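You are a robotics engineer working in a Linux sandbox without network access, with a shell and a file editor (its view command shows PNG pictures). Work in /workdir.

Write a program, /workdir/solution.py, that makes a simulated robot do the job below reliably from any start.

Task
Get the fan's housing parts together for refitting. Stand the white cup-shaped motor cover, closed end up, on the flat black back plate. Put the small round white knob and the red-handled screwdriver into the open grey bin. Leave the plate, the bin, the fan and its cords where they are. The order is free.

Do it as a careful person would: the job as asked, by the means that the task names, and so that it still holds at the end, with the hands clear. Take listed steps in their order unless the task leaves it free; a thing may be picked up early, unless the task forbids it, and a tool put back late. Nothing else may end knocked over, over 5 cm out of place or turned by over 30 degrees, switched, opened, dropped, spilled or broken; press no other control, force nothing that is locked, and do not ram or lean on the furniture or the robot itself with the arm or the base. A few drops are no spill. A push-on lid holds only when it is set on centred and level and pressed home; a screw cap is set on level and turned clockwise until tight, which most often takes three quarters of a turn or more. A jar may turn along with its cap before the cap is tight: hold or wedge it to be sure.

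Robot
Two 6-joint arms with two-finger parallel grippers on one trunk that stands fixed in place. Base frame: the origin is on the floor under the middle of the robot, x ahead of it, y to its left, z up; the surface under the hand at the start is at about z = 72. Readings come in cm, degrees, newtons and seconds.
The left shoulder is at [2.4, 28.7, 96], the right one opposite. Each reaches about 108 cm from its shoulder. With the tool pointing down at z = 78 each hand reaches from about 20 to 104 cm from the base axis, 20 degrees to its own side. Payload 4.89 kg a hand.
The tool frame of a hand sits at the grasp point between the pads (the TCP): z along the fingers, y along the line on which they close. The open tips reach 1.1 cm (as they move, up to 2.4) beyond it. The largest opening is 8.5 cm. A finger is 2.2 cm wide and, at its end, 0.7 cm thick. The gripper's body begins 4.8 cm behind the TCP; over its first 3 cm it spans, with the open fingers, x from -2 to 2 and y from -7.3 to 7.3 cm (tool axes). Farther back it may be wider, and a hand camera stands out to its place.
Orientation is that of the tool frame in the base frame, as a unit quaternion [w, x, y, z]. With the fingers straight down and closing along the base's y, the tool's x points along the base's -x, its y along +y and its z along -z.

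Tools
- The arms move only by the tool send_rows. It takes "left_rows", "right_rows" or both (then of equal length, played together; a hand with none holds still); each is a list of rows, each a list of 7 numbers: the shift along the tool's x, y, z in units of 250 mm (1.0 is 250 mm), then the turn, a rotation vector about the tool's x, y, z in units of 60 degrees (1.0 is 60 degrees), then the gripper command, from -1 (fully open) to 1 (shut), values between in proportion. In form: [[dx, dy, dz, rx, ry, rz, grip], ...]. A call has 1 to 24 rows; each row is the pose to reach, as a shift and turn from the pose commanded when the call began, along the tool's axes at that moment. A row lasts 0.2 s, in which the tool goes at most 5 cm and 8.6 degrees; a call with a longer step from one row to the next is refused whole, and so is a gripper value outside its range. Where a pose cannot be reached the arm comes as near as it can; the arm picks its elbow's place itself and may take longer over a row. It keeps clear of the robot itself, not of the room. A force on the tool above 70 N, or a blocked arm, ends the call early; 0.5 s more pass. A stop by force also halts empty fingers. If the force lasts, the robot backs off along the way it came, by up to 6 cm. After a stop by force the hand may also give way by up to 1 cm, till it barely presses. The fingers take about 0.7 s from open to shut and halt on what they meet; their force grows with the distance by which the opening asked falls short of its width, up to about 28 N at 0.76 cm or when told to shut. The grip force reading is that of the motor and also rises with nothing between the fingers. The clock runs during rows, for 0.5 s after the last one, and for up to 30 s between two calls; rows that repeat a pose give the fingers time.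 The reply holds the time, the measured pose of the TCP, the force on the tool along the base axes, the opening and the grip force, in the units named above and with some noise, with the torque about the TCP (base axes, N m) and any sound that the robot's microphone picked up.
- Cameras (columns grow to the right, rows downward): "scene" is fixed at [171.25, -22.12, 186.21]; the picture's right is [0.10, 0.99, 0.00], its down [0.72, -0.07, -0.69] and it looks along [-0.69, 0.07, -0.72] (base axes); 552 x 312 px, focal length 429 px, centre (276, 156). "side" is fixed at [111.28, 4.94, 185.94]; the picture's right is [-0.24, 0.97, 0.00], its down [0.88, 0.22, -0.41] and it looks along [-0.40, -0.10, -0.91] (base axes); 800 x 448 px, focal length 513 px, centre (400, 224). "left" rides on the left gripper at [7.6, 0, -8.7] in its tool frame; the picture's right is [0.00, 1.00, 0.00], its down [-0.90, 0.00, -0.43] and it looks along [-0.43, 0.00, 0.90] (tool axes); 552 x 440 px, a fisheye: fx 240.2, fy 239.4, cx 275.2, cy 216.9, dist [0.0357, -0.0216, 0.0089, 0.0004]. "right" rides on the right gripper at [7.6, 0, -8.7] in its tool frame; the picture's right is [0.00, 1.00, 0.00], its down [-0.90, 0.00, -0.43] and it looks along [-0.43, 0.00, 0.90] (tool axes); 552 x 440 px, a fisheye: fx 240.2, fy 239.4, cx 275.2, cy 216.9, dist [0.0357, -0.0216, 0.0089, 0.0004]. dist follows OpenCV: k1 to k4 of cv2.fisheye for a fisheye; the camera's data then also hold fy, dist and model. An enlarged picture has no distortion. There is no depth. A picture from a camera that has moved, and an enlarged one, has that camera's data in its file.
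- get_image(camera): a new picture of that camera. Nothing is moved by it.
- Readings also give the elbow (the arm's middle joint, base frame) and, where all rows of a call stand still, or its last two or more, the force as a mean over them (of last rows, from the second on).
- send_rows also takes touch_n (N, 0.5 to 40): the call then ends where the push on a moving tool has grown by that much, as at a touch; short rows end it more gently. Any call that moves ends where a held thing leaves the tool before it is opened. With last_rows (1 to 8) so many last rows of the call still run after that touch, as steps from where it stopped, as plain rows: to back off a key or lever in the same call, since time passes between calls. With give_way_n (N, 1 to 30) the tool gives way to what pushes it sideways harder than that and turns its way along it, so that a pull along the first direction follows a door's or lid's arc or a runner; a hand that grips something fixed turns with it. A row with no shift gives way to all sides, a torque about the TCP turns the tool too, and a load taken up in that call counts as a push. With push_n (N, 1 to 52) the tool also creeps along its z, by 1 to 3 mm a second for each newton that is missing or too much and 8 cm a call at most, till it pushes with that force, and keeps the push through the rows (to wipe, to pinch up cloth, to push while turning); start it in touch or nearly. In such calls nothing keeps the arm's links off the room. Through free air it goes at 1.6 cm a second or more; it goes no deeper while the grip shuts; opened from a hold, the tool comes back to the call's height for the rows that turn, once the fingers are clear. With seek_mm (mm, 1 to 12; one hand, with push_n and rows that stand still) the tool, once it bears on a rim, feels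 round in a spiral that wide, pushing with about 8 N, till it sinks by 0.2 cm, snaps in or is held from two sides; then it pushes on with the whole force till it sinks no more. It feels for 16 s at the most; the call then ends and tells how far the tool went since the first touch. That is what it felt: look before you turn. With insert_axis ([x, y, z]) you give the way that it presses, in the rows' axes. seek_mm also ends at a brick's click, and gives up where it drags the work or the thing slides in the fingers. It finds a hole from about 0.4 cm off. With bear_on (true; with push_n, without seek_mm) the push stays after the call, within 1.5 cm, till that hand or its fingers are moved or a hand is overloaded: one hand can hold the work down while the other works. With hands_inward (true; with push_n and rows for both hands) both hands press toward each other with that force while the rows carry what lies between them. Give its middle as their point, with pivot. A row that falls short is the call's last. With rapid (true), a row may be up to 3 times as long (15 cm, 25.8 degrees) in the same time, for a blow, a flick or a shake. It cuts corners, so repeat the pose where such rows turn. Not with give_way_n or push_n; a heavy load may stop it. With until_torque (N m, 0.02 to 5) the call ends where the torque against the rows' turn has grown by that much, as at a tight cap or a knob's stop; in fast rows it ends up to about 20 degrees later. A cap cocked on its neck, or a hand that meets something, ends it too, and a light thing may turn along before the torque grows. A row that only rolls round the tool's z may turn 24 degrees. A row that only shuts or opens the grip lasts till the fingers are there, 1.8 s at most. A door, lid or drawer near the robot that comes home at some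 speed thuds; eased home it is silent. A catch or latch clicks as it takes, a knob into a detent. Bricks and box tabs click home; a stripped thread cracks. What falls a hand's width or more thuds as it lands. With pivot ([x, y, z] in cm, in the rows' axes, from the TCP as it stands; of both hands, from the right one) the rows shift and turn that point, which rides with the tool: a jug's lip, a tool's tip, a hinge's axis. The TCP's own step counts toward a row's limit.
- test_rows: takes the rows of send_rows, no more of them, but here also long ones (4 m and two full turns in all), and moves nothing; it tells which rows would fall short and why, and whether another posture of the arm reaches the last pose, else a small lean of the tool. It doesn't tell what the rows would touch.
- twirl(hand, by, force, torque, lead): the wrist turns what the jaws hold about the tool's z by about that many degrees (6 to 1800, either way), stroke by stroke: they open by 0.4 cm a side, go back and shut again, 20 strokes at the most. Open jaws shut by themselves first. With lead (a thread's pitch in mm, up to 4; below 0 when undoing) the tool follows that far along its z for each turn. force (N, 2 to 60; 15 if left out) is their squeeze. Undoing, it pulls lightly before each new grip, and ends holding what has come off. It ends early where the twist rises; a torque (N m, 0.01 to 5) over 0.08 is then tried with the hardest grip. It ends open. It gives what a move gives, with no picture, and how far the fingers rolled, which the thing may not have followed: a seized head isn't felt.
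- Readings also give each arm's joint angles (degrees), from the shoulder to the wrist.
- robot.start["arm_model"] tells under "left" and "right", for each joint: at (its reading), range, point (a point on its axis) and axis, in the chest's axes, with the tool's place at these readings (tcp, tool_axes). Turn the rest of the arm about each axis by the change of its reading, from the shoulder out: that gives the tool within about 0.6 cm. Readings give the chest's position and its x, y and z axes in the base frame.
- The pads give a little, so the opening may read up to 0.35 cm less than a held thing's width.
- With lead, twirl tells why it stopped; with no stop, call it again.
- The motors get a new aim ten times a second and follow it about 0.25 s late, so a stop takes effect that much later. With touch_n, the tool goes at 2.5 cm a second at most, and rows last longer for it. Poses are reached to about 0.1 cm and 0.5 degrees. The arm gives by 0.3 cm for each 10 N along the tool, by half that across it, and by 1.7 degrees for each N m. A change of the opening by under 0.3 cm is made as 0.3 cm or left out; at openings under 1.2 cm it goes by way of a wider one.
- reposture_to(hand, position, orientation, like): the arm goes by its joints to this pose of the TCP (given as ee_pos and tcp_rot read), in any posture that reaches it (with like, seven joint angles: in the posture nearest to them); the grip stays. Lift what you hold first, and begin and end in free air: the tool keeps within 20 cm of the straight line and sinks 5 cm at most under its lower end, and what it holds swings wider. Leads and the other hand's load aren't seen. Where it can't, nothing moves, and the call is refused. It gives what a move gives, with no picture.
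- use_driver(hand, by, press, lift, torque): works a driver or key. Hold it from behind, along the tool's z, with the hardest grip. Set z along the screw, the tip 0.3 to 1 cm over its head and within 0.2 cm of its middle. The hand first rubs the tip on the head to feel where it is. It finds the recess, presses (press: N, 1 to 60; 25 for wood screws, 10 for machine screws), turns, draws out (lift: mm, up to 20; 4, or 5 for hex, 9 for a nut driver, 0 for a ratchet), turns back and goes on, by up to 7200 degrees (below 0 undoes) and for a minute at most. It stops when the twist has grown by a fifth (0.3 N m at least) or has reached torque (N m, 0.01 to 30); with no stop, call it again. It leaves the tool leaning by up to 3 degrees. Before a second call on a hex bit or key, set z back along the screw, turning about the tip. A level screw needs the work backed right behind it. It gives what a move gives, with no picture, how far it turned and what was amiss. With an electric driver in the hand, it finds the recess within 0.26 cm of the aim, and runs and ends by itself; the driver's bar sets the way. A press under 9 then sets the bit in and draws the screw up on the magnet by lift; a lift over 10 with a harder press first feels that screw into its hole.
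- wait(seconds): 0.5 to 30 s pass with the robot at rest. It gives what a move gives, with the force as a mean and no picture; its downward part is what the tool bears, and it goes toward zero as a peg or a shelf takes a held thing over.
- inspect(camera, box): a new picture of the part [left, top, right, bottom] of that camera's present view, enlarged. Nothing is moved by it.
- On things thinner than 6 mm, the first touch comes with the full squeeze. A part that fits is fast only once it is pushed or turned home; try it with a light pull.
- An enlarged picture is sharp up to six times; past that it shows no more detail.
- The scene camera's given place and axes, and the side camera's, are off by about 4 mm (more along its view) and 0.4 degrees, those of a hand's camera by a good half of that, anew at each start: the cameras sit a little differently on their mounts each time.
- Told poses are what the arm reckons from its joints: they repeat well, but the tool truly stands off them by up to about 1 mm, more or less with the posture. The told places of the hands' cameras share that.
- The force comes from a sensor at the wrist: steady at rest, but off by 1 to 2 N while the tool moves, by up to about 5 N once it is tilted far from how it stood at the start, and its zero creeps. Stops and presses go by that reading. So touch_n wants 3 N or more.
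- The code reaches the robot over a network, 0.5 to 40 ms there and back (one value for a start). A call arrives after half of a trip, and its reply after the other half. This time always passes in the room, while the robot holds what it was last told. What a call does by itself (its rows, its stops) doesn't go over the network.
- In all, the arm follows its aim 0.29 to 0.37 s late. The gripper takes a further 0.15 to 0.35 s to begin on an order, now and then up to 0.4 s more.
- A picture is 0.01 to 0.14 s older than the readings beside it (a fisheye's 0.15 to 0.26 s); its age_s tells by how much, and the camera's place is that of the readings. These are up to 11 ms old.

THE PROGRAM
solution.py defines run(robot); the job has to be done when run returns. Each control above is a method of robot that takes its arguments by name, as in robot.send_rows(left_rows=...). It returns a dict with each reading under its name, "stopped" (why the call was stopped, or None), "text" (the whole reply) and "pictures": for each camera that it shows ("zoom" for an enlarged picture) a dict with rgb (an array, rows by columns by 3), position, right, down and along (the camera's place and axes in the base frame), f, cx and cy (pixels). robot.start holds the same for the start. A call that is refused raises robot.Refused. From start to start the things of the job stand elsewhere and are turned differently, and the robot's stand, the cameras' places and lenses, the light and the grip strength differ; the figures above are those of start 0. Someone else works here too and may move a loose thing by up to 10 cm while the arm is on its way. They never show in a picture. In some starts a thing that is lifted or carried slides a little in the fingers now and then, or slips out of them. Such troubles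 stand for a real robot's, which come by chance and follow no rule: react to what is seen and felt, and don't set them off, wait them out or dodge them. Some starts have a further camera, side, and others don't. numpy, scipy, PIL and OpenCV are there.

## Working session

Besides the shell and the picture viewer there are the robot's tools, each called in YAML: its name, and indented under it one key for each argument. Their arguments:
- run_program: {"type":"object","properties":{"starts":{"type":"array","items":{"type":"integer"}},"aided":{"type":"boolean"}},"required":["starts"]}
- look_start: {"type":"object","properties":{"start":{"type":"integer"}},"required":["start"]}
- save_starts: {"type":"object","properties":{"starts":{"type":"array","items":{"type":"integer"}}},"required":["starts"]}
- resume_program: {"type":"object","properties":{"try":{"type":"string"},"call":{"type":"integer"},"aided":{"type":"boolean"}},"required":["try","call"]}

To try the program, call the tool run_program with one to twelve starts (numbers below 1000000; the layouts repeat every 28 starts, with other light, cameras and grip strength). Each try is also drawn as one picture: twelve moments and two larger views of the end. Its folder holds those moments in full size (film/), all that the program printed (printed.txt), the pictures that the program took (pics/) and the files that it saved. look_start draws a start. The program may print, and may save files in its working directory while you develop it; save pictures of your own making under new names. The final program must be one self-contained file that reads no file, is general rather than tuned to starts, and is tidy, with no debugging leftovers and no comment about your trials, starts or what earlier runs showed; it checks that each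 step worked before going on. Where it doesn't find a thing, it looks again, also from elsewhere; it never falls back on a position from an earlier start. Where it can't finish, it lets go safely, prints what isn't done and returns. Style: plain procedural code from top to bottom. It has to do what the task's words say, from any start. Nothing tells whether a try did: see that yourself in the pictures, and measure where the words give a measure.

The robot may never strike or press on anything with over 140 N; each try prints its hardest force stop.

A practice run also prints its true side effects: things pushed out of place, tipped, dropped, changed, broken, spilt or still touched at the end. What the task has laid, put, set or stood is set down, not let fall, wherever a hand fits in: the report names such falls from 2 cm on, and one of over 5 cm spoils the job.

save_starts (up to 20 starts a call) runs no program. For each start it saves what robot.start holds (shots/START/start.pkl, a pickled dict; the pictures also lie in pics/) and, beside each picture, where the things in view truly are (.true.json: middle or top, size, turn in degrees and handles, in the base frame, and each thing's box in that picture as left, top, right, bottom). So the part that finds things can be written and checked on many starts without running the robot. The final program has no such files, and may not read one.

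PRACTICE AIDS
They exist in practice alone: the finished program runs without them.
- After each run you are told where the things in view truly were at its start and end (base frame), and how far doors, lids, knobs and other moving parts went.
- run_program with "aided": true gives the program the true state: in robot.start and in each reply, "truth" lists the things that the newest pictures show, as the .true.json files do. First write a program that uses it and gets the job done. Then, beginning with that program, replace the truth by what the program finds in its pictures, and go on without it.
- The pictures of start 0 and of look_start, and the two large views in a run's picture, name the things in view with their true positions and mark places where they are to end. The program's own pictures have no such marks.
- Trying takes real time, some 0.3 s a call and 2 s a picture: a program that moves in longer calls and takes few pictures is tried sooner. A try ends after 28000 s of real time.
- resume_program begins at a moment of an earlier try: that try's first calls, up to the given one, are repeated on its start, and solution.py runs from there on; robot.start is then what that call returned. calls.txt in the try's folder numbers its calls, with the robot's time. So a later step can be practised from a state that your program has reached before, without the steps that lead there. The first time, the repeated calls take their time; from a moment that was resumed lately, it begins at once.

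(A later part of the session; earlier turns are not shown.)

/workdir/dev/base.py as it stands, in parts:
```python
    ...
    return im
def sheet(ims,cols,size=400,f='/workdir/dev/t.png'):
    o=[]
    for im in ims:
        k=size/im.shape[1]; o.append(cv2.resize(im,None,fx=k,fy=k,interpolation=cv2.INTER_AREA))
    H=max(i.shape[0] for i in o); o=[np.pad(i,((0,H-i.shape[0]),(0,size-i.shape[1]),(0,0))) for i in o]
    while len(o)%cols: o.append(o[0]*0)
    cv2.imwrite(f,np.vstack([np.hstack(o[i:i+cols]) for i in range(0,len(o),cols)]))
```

View /workdir/runs/029_start107/film.png

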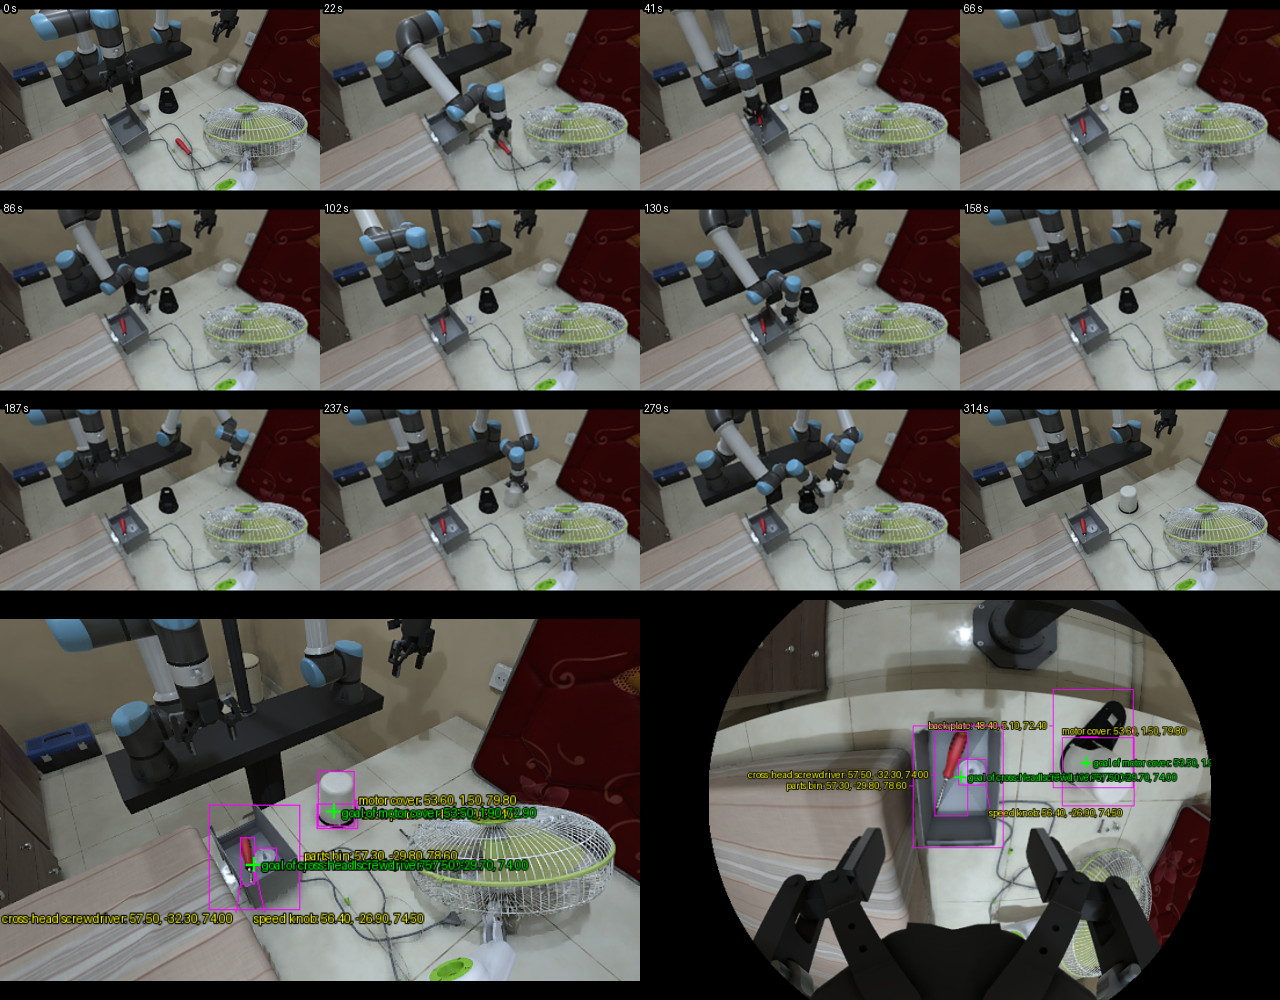

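```bash
cd /workdir; sed -n 36,90p runs/029_start107/calls.txt | tr '\n' ';' ; ls runs/029_start107/pics | tr '\n' ' '; python - <<'E'
import cv2,glob,numpy as np
ims=[]
for s in range(100,112):
    im=cv2.imread(sorted(glob.glob(f'runs/029_start{s}/film/*.png'))[-1])
    h,w=im.shape[:2]
    c=im[int(h*.2):int(h*.8),int(w*.15):int(w*.85)]
    c=cv2.resize(c,(480,int(480*c.shape[0]/c.shape[1])),interpolation=cv2.INTER_CUBIC)
    cv2.putText(c,str(s),(5,20),0,0.7,(0,255,255),2); ims.append(c)
cv2.imwrite('dev/t.png',np.vstack([np.hstack(ims[i:i+3]) for i in range(0,12,3)]))
E
```

```text
36 65.7 s get_image;37 72.8 s send_rows;38 72.8 s get_image;39 78.8 s send_rows;40 78.8 s get_image;41 82.5 s send_rows;42 83.8 s send_rows;43 85.6 s send_rows;44 87.1 s send_rows;45 90.0 s send_rows;46 91.3 s send_rows;47 92.3 s send_rows;48 93.6 s send_rows;49 95.2 s send_rows;50 96.9 s send_rows;51 100.4 s send_rows;52 100.4 s get_image;53 102.3 s send_rows;54 102.3 s get_image;55 106.7 s send_rows;56 106.7 s get_image;57 113.2 s send_rows;58 113.2 s get_image;59 118.4 s send_rows;60 118.5 s get_image;61 122.1 s send_rows;62 123.6 s send_rows;63 125.7 s send_rows;64 127.0 s send_rows;65 129.7 s send_rows;66 131.3 s send_rows;67 133.2 s send_rows;68 133.2 s get_image;69 139.9 s send_rows;70 141.3 s send_rows;71 143.0 s send_rows;72 144.7 s send_rows;73 147.1 s send_rows;74 148.2 s send_rows;75 152.1 s send_rows;76 152.1 s get_image;77 154.0 s send_rows;78 154.0 s get_image;79 157.9 s send_rows;80 159.2 s send_rows;81 159.2 s get_image;82 160.9 s send_rows;83 160.9 s get_image;84 163.5 s send_rows;85 163.5 s get_image;86 166.8 s send_rows;87 166.8 s get_image;88 171.6 s send_rows;89 173.1 s send_rows;90 176.4 s send_rows;000_left.json 000_left.png 000_right.json 000_right.png 000_scene.json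 000_scene.png 000_side.json 000_side.png 003_right.json 003_right.png 006_right.json 006_right.png 008_right.json 008_right.png 011_right.json 011_right.png 013_right.json 013_right.png 016_right.json 016_right.png 025_right.json 025_right.png 036_right.json 036_right.png 038_right.json 038_right.png 041_right.json 041_right.png 043_right.json 043_right.png 046_right.json 046_right.png 049_right.json 049_right.png 052_right.json 052_right.png 067_right.json 067_right.png 070_right.json 070_right.png 072_right.json 072_right.png 075_right.json 075_right.png 077_right.json 077_right.png 087_right.json 087_right.png 097_right.json 097_right.png 099_right.json 099_right.png 103_left.json 103_left.png 105_left.json 105_left.png 107_left.json 107_left.png 110_left.json 110_left.png 116_left.json 116_left.png 118_left.json 118_left.png 130_left.json 130_left.png 133_left.json 133_left.png 137_left.json 137_left.png 140_left.json 140_left.png 149_left.json 149_left.png 151_left.json 151_left.png 155_left.json 155_left.png 156_right.json 156_right.png 158_left.json 158_left.png 159_right.json 159_right.png 191_left.json 191_left.png 194_left.json 194_left.png 
```

View /workdir/dev/t.png

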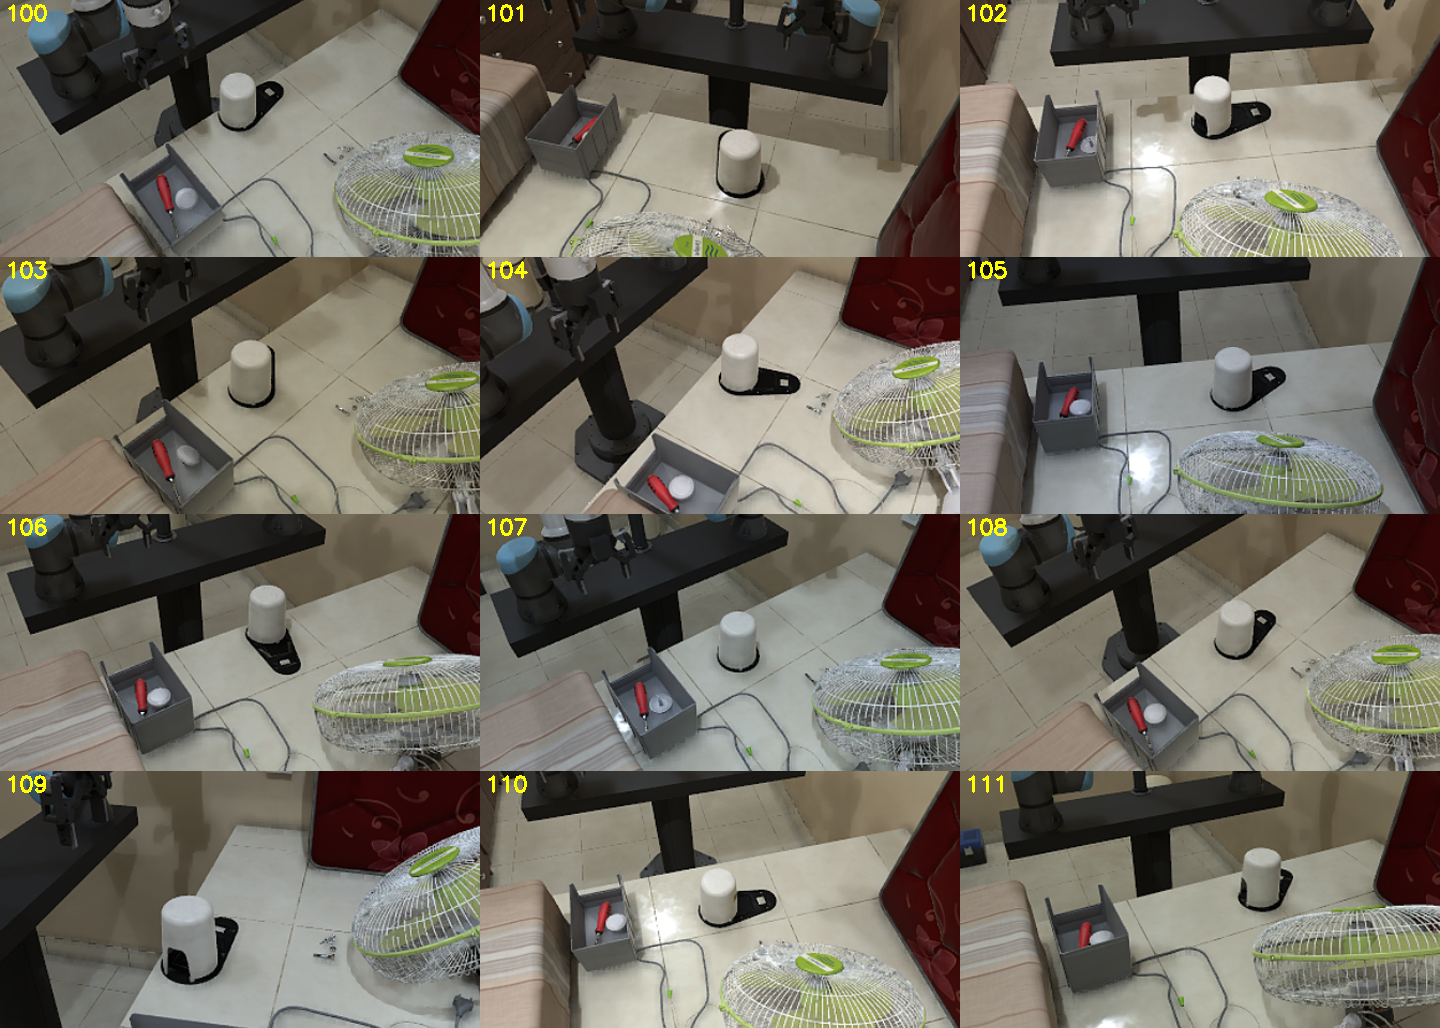

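```bash
cd /workdir && python - <<'E'
import cv2,glob,numpy as np
ims=[cv2.imread(f'runs/029_start107/pics/{n}_right.png') for n in ('052','075','077','087','097','099')]
ims=[cv2.resize(i,(440,351)) for i in ims]
cv2.imwrite('dev/t2.png',np.vstack([np.hstack(ims[:3]),np.hstack(ims[3:])]))
E
head -5 runs/029_start107/calls.txt; cat runs/029_start107/printed.txt
```

```text
1 2.0 s send_rows
2 3.5 s send_rows
3 3.5 s get_image
4 7.7 s send_rows
5 7.7 s get_image
knob: stopped in row 2 (right hand): the held thing left the tool; the commanded pose is now the measured one
knob: stopped in row 3 (right hand): the held thing left the tool; the commanded pose is now the measured one
Done.
```

View /workdir/dev/t2.png

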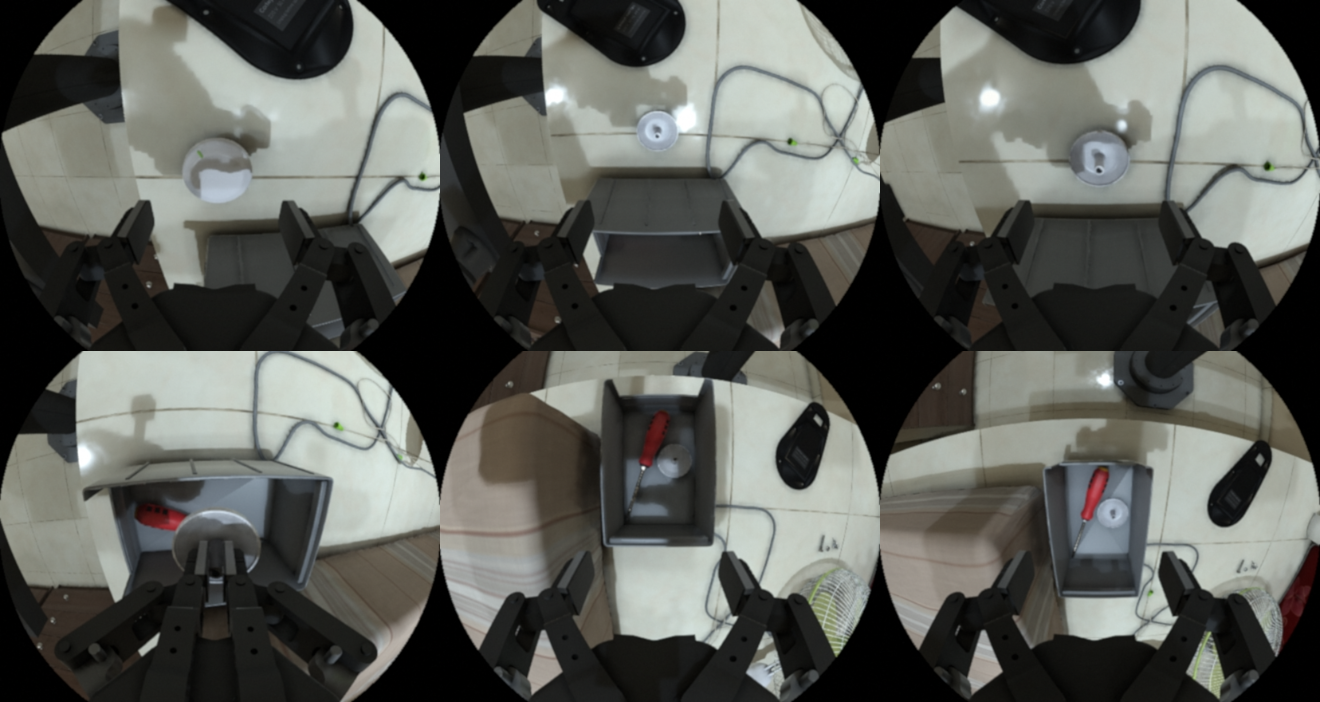

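run_program:
  starts: [112,113,114,115,116,117,118,119,120,121,122,123]

```text
start 112: the program ran to its end; ended at 262 s after 130 calls; force stops 0; side effects: none; picture: runs/030_start112/film.png
truly, at the start (base frame, cm): motor cover middle [63.3, 28.6, 79.3], turned -35.0 degrees; back plate middle [65.6, 1.2, 72.4], turned 150.0 degrees; speed knob middle [68.9, -24.8, 73.7], turned -43.0 degrees; parts bin middle [67.4, -45.1, 78.7], turned -89.0 degrees; cross-head screwdriver middle [97.5, -24.4, 73.3], turned 93.0 degrees
truly, at the end (base frame, cm): motor cover middle [68.6, 6.3, 79.8], turned -40.0 degrees; back plate middle [65.6, 1.2, 72.4], turned 150.0 degrees; speed knob middle [66.5, -41.2, 74.5], turned -38.0 degrees; parts bin middle [67.6, -45.1, 78.6], turned -89.0 degrees; cross-head screwdriver middle [67.7, -47.2, 73.9], turned 72.0 degrees
truly, parts that move: clamp screw turns from 0 (shut) to 1440 (open) degrees: 720 at the start, 720 to 720 on the way, 720 at the end; fan rotor turns from 0 (shut) to 360 (open) degrees: 0 at the start, 0 to 0 on the way, 0 at the end; fan base turns from -8 (shut) to 25 (open) degrees: 0 at the start, 0 to 0 on the way, 0 at the end; swivel neck turns from -40 (shut) to 40 (open) degrees: -24.6 at the start, -24.6 to -24.6 on the way, -24.6 at the end
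motor cover: the motor cover is not where it was
Done.

start 113: the program ran to its end; ended at 231 s after 123 calls; force stops 0; side effects: none; picture: runs/030_start113/film.png
truly, at the start (base frame, cm): motor cover middle [63.6, 34.6, 79.3], turned 5.0 degrees; back plate middle [53.3, 8.0, 72.4], turned -71.0 degrees; speed knob middle [59.4, -18.8, 73.7], turned -111.0 degrees; parts bin middle [62.4, -40.1, 78.7], turned -89.0 degrees; cross-head screwdriver middle [92.5, -19.4, 73.3], turned 93.0 degrees; front guard middle [99.3, 7.9, 93.0], turned 18.0 degrees; pivot bolt middle [78.3, 3.9, 72.5], turned -93.0 degrees; swing cord toggle middle [86.1, -25.0, 72.5], turned -98.0 degrees; fan rotor middle [101.5, 7.8, 89.9], turned to 0.0 degrees (shut 0.0, open 360.0)
truly, at the end (base frame, cm): motor cover middle [47.3, 6.1, 79.8], turned -5.0 degrees; back plate middle [53.3, 8.0, 72.4], turned -71.0 degrees; speed knob middle [61.1, -37.1, 74.5], turned -111.0 degrees; parts bin middle [62.3, -39.8, 78.6], turned -89.0 degrees; cross-head screwdriver middle [62.6, -42.1, 74.0], turned 72.0 degrees
truly, parts that move: fan rotor turns from 0 (shut) to 360 (open) degrees: 0 at the start, 0 to 0 on the way, 0 at the end; fan base turns from -8 (shut) to 25 (open) degrees: 0 at the start, 0 to 0 on the way, 0 at the end; swivel neck turns from -40 (shut) to 40 (open) degrees: -24.6 at the start, -24.6 to -24.6 on the way, -24.6 at the end
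Done.

start 114: the program ran to its end; ended at 249 s after 125 calls; force stops 0; side effects: none; picture: runs/030_start114/film.png
truly, at the start (base frame, cm): motor cover middle [64.0, 55.9, 79.3], turned -116.0 degrees; back plate middle [65.4, 14.7, 72.4], turned -154.0 degrees; speed knob middle [60.3, -7.7, 73.7], turned -143.0 degrees; parts bin middle [72.4, -30.1, 78.7], turned -89.0 degrees; cross-head screwdriver middle [102.5, -9.4, 73.3], turned 93.0 degrees
truly, at the end (base frame, cm): motor cover middle [62.7, 19.7, 79.8], turned -116.0 degrees; back plate middle [65.4, 14.7, 72.4], turned -154.0 degrees; speed knob middle [71.1, -26.8, 74.5], turned -139.0 degrees; parts bin middle [72.4, -29.9, 78.6], turned -89.0 degrees; cross-head screwdriver middle [72.5, -32.2, 74.0], turned 72.0 degrees
truly, parts that move: fan base turns from -8 (shut) to 25 (open) degrees: 0 at the start, 0 to 0 on the way, 0 at the end; fan rotor turns from 0 (shut) to 360 (open) degrees: 0 at the start, 0 to 0 on the way, 0 at the end; swivel neck turns from -40 (shut) to 40 (open) degrees: -24.6 at the start, -24.6 to -24.6 on the way, -24.6 at the end
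Done.

start 115: the program ran to its end; ended at 237 s after 125 calls; force stops 0; side effects: none; picture: runs/030_start115/film.png
truly, at the start (base frame, cm): motor cover middle [59.0, 43.3, 79.3], turned 30.0 degrees; back plate middle [50.8, 5.6, 72.4], turned 34.0 degrees; speed knob middle [53.6, -22.6, 73.7], turned -173.0 degrees; parts bin middle [57.4, -35.1, 78.7], turned -89.0 degrees; cross-head screwdriver middle [87.5, -14.4, 73.3], turned 93.0 degrees; pivot bolt middle [73.3, 8.9, 72.5], turned -93.0 degrees; front guard middle [94.3, 12.9, 93.0], turned 18.0 degrees
truly, at the end (base frame, cm): motor cover middle [54.0, 0.4, 79.8], turned 34.0 degrees; back plate middle [50.8, 5.6, 72.4], turned 34.0 degrees; speed knob middle [55.7, -31.0, 74.3], turned -167.0 degrees; parts bin middle [57.4, -34.8, 78.6], turned -89.0 degrees; cross-head screwdriver middle [57.5, -37.3, 74.0], turned 70.0 degrees
truly, parts that move: clamp screw turns from 0 (shut) to 1440 (open) degrees: 720 at the start, 720 to 720 on the way, 720 at the end; fan rotor turns from 0 (shut) to 360 (open) degrees: 0 at the start, 0 to 0 on the way, 0 at the end; fan base turns from -8 (shut) to 25 (open) degrees: 0 at the start, 0 to 0 on the way, 0 at the end; swivel neck turns from -40 (shut) to 40 (open) degrees: -24.6 at the start, -24.6 to -24.6 on the way, -24.6 at the end
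Done.

start 116: the program ran to its end; ended at 264 s after 132 calls; force stops 0; side effects: none; picture: runs/030_start116/film.png
truly, at the start (base frame, cm): motor cover middle [51.8, 43.2, 79.3], turned -91.0 degrees; back plate middle [47.6, 6.2, 72.4], turned 96.0 degrees; speed knob middle [41.9, -27.6, 73.7], turned -21.0 degrees; parts bin middle [57.4, -45.1, 78.7], turned -89.0 degrees; cross-head screwdriver middle [87.5, -24.4, 73.3], turned 93.0 degrees; front guard middle [94.3, 2.9, 93.0], turned 18.0 degrees; swing cord toggle middle [81.1, -30.0, 72.5], turned -98.0 degrees; mains cord middle [85.0, -27.8, 73.1]; pivot bolt middle [73.3, -1.1, 72.5], turned -93.0 degrees
truly, at the end (base frame, cm): motor cover middle [53.7, 6.5, 79.8], turned -104.0 degrees; back plate middle [47.6, 6.2, 72.4], turned 96.0 degrees; speed knob middle [56.2, -42.3, 74.6], turned -27.0 degrees; parts bin middle [57.6, -45.0, 78.6], turned -89.0 degrees; cross-head screwdriver middle [57.6, -47.2, 73.9], turned 72.0 degrees
truly, parts that move: fan base turns from -8 (shut) to 25 (open) degrees: 0 at the start, 0 to 0 on the way, 0 at the end; fan rotor turns from 0 (shut) to 360 (open) degrees: 0 at the start, 0 to 0 on the way, 0 at the end; swivel neck turns from -40 (shut) to 40 (open) degrees: -24.6 at the start, -24.6 to -24.6 on the way, -24.6 at the end; clamp screw turns from 0 (shut) to 1440 (open) degrees: 720 at the start, 720 to 720 on the way, 720 at the end
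motor cover: the motor cover is not where it was
Done.

start 117: the program ran to its end; ended at 236 s after 122 calls; force stops 0; side effects: none; picture: runs/030_start117/film.png
truly, at the start (base frame, cm): motor cover middle [48.3, 18.6, 79.3], turned -12.0 degrees; back plate middle [50.9, -4.1, 72.4], turned -82.0 degrees; speed knob middle [47.1, -30.9, 73.7], turned -155.0 degrees; parts bin middle [57.4, -45.1, 78.7], turned -89.0 degrees; cross-head screwdriver middle [87.5, -24.4, 73.3], turned 93.0 degrees; front guard middle [94.3, 2.9, 93.0], turned 18.0 degrees; pivot bolt middle [73.3, -1.1, 72.5], turned -93.0 degrees; pivot nut middle [75.0, 2.1, 72.3], turned -70.0 degrees
truly, at the end (base frame, cm): motor cover middle [44.9, -5.2, 79.8], turned -11.0 degrees; back plate middle [50.9, -4.1, 72.4], turned -82.0 degrees; speed knob middle [57.5, -41.7, 74.5], turned -166.0 degrees; parts bin middle [57.6, -45.0, 78.6], turned -89.0 degrees; cross-head screwdriver middle [57.7, -47.2, 73.9], turned 72.0 degrees
truly, parts that move: fan rotor turns from 0 (shut) to 360 (open) degrees: 0 at the start, 0 to 0 on the way, 0 at the end; fan base turns from -8 (shut) to 25 (open) degrees: 0 at the start, 0 to 0 on the way, 0 at the end
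Done.

start 118: the program ran to its end; ended at 225 s after 121 calls; force stops 0; side effects: none; picture: runs/030_start118/film.png
truly, at the start (base frame, cm): motor cover middle [70.2, 28.7, 79.3], turned -59.0 degrees; back plate middle [64.6, 6.8, 72.4], turned 80.0 degrees; speed knob middle [69.6, -22.5, 73.7], turned -80.0 degrees; parts bin middle [67.4, -35.1, 78.7], turned -89.0 degrees; cross-head screwdriver middle [97.5, -14.4, 73.3], turned 93.0 degrees; pivot bolt middle [83.3, 8.9, 72.5], turned -93.0 degrees
truly, at the end (base frame, cm): motor cover middle [70.7, 5.5, 79.8], turned -59.0 degrees; back plate middle [64.6, 6.8, 72.4], turned 80.0 degrees; speed knob middle [65.9, -32.0, 74.5], turned -78.0 degrees; parts bin middle [67.3, -34.8, 78.6], turned -89.0 degrees; cross-head screwdriver middle [67.6, -37.2, 74.0], turned 72.0 degrees
truly, parts that move: fan base turns from -8 (shut) to 25 (open) degrees: 0 at the start, 0 to 0 on the way, 0 at the end; fan rotor turns from 0 (shut) to 360 (open) degrees: 0 at the start, 0 to 0 on the way, 0 at the end
Done.

start 119: the program ran to its end; ended at 240 s after 126 calls; force stops 0; side effects: none; picture: runs/030_start119/film.png
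truly, at the start (base frame, cm): motor cover middle [58.4, 40.1, 79.3], turned -149.0 degrees; back plate middle [50.9, 0.1, 72.4], turned -12.0 degrees; speed knob middle [48.8, -21.7, 73.7], turned 147.0 degrees; parts bin middle [62.4, -35.1, 78.7], turned -89.0 degrees; cross-head screwdriver middle [92.5, -14.4, 73.3], turned 93.0 degrees; swing cord toggle middle [86.1, -20.0, 72.5], turned -98.0 degrees; pivot bolt middle [78.3, 8.9, 72.5], turned -93.0 degrees; pivot nut middle [80.0, 12.1, 72.3], turned -70.0 degrees
truly, at the end (base frame, cm): motor cover middle [49.4, -6.2, 79.8], turned -144.0 degrees; back plate middle [50.9, 0.1, 72.4], turned -12.0 degrees; speed knob middle [61.1, -30.9, 74.3], turned 134.0 degrees; parts bin middle [62.3, -34.8, 78.6], turned -89.0 degrees; cross-head screwdriver middle [62.5, -37.1, 74.0], turned 72.0 degrees
truly, parts that move: fan base turns from -8 (shut) to 25 (open) degrees: 0 at the start, 0 to 0 on the way, 0 at the end; fan rotor turns from 0 (shut) to 360 (open) degrees: 0 at the start, 0 to 0 on the way, 0 at the end; swivel neck turns from -40 (shut) to 40 (open) degrees: -24.6 at the start, -24.6 to -24.6 on the way, -24.6 at the end
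Done.

start 120: the program ran to its end; ended at 264 s after 133 calls; force stops 0; side effects: none; picture: runs/030_start120/film.png
truly, at the start (base frame, cm): motor cover middle [56.2, 51.9, 79.3], turned -66.0 degrees; back plate middle [52.8, 5.0, 72.4], turned 139.0 degrees; speed knob middle [53.1, -16.3, 73.7], turned -153.0 degrees; parts bin middle [62.4, -35.1, 78.7], turned -89.0 degrees; cross-head screwdriver middle [92.5, -14.4, 73.3], turned 93.0 degrees; front guard middle [99.3, 12.9, 93.0], turned 18.0 degrees; fan rotor middle [101.5, 12.8, 89.9], turned to 0.0 degrees (shut 0.0, open 360.0); pivot bolt middle [78.3, 8.9, 72.5], turned -93.0 degrees
truly, at the end (base frame, cm): motor cover middle [56.7, 9.4, 79.8], turned -66.0 degrees; back plate middle [52.8, 5.0, 72.4], turned 139.0 degrees; speed knob middle [61.1, -31.4, 74.4], turned 21.0 degrees; parts bin middle [62.3, -34.8, 78.6], turned -89.0 degrees; cross-head screwdriver middle [62.4, -37.1, 74.0], turned 72.0 degrees
truly, parts that move: fan rotor turns from 0 (shut) to 360 (open) degrees: 0 at the start, 0 to 0 on the way, 0 at the end; fan base turns from -8 (shut) to 25 (open) degrees: 0 at the start, 0 to 0 on the way, 0 at the end; swivel neck turns from -40 (shut) to 40 (open) degrees: -24.6 at the start, -24.6 to -24.6 on the way, -24.6 at the end
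knob: the knob is not where it was
Done.

start 121: the program ran to its end; ended at 242 s after 124 calls; force stops 0; side effects: none; picture: runs/030_start121/film.png
truly, at the start (base frame, cm): motor cover middle [43.4, 39.9, 79.3], turned 6.0 degrees; back plate middle [49.4, 3.2, 72.4], turned 112.0 degrees; speed knob middle [41.6, -20.0, 73.7], turned 112.0 degrees; parts bin middle [57.4, -35.1, 78.7], turned -89.0 degrees; cross-head screwdriver middle [87.5, -14.4, 73.3], turned 93.0 degrees; pivot bolt middle [73.3, 8.9, 72.5], turned -93.0 degrees; front guard middle [94.3, 12.9, 93.0], turned 18.0 degrees
truly, at the end (base frame, cm): motor cover middle [55.0, 5.3, 79.8], turned 12.0 degrees; back plate middle [49.4, 3.2, 72.4], turned 112.0 degrees; speed knob middle [54.9, -31.2, 74.3], turned 98.0 degrees; parts bin middle [57.3, -34.8, 78.6], turned -89.0 degrees; cross-head screwdriver middle [57.6, -37.1, 74.0], turned 72.0 degrees
truly, parts that move: fan rotor turns from 0 (shut) to 360 (open) degrees: 0 at the start, 0 to 0 on the way, 0 at the end; fan base turns from -8 (shut) to 25 (open) degrees: 0 at the start, 0 to 0 on the way, 0 at the end; swivel neck turns from -40 (shut) to 40 (open) degrees: -24.6 at the start, -24.6 to -24.6 on the way, -24.6 at the end
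Done.

start 122: the program ran to its end; ended at 226 s after 122 calls; force stops 0; side effects: none; picture: runs/030_start122/film.png
truly, at the start (base frame, cm): motor cover middle [57.9, 33.4, 79.3], turned -67.0 degrees; back plate middle [45.8, -4.2, 72.4], turned -163.0 degrees; speed knob middle [52.7, -25.1, 73.7], turned -107.0 degrees; parts bin middle [52.4, -40.1, 78.7], turned -89.0 degrees; cross-head screwdriver middle [82.5, -19.4, 73.3], turned 93.0 degrees; front guard middle [89.3, 7.9, 93.0], turned 18.0 degrees; pivot bolt middle [68.3, 3.9, 72.5], turned -93.0 degrees; fan rotor middle [91.5, 7.8, 89.9], turned to 0.0 degrees (shut 0.0, open 360.0)
truly, at the end (base frame, cm): motor cover middle [44.2, 1.3, 79.8], turned -59.0 degrees; back plate middle [45.8, -4.2, 72.4], turned -163.0 degrees; speed knob middle [51.2, -36.7, 74.5], turned -107.0 degrees; parts bin middle [52.4, -39.8, 78.6], turned -89.0 degrees; cross-head screwdriver middle [52.7, -42.2, 74.0], turned 72.0 degrees
truly, parts that move: fan rotor turns from 0 (shut) to 360 (open) degrees: 0 at the start, 0 to 0 on the way, 0 at the end; fan base turns from -8 (shut) to 25 (open) degrees: 0 at the start, 0 to 0 on the way, 0 at the end; swivel neck turns from -40 (shut) to 40 (open) degrees: -24.6 at the start, -24.6 to -24.6 on the way, -24.6 at the end
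Done.

start 123: the program ran to its end; ended at 264 s after 135 calls; force stops 0; side effects: none; picture: runs/030_start123/film.png
truly, at the start (base frame, cm): motor cover middle [53.7, 49.6, 79.3], turned -99.0 degrees; back plate middle [64.3, 18.9, 72.4], turned -14.0 degrees; speed knob middle [53.8, -4.5, 73.7], turned -16.0 degrees; parts bin middle [62.4, -30.1, 78.7], turned -89.0 degrees; cross-head screwdriver middle [92.5, -9.4, 73.3], turned 93.0 degrees; front guard middle [99.3, 17.9, 93.0], turned 18.0 degrees
truly, at the end (base frame, cm): motor cover middle [62.8, 12.6, 79.8], turned -97.0 degrees; back plate middle [64.3, 18.9, 72.4], turned -14.0 degrees; speed knob middle [60.9, -26.8, 74.4], turned -15.0 degrees; parts bin middle [62.4, -29.8, 78.6], turned -89.0 degrees; cross-head screwdriver middle [62.6, -32.2, 74.0], turned 72.0 degrees
truly, parts that move: clamp screw turns from 0 (shut) to 1440 (open) degrees: 720 at the start, 720 to 720 on the way, 720 at the end; fan base turns from -8 (shut) to 25 (open) degrees: 0 at the start, 0 to 0 on the way, 0 at the end; fan rotor turns from 0 (shut) to 360 (open) degrees: 0 at the start, 0 to 0 on the way, 0 at the end; swivel neck turns from -40 (shut) to 40 (open) degrees: -24.6 at the start, -24.6 to -24.6 on the way, -24.6 at the end
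motor cover: the motor cover is not where it was
Done.
```

```bash
cd /workdir && ls runs | tail -4 && cmp solution.py runs/030_start123/solution.py && echo "same file as the last tries" && python - <<'E'
import cv2,glob,numpy as np,math
ims=[]
for s in range(112,124):
    im=cv2.imread(f'runs/030_start{s}/film.png')
    h,w=im.shape[:2]
    c=im[600:,w//2:]
    c=cv2.resize(c[20:330,60:600],(480,276),interpolation=cv2.INTER_AREA)
    cv2.putText(c,str(s),(5,20),0,0.7,(0,255,255),2); ims.append(c)
cv2.imwrite('dev/t.png',np.vstack([np.hstack(ims[i:i+3]) for i in range(0,12,3)]))
R={100:(43.4,-7.1,43.1,-0.9,2),101:(56.7,17.7,50.9,15.7,113),102:(45.5,-5.4,44.6,0.8,10),103:(50.6,-8.6,47.4,-3.2,33),104:(58.7,8.1,64.4,10.7,-65),105:(69.8,16.3,67.0,22.3,25),106:(49.9,8.1,56.1,7.1,-100),107:(53.6,1.5,48.4,5.1,58),108:(62.2,-1.7,62.2,4.6,2),109:(55.5,-10.0,56.7,-3.7,-11),110:(72.2,4.6,72.0,11.0,0),111:(68.6,11.8,65.4,17.2,33),
112:(68.6,6.3,65.6,1.2,150),113:(47.3,6.1,53.3,8.0,-71),114:(62.7,19.7,65.4,14.7,-154),115:(54.0,0.4,50.8,5.6,34),116:(53.7,6.5,47.6,6.2,96),117:(44.9,-5.2,50.9,-4.1,-82),118:(70.7,5.5,64.6,6.8,80),119:(49.4,-6.2,50.9,0.1,-12),120:(56.7,9.4,52.8,5.0,139),121:(55.0,5.3,49.4,3.2,112),122:(44.2,1.3,45.8,-4.2,-163),123:(62.8,12.6,64.3,18.9,-14)}
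for s,(cx,cy,px,py,a) in R.items():
    a=math.radians(a-90); print(s,round(math.hypot(cx-px-6.05*math.cos(a),cy-py-6.05*math.sin(a)),2),end='; ')
E
```

```text
030_start120
030_start121
030_start122
030_start123
same file as the last tries
100 0.18; 101 0.43; 102 0.28; 103 0.34; 104 0.22; 105 0.57; 106 0.25; 107 0.4; 108 0.33; 109 0.36; 110 0.4; 111 0.34; 112 0.14; 113 0.29; 114 0.44; 115 0.26; 116 0.34; 117 0.26; 118 0.29; 119 0.45; 120 0.18; 121 0.17; 122 0.33; 123 0.43; 
```

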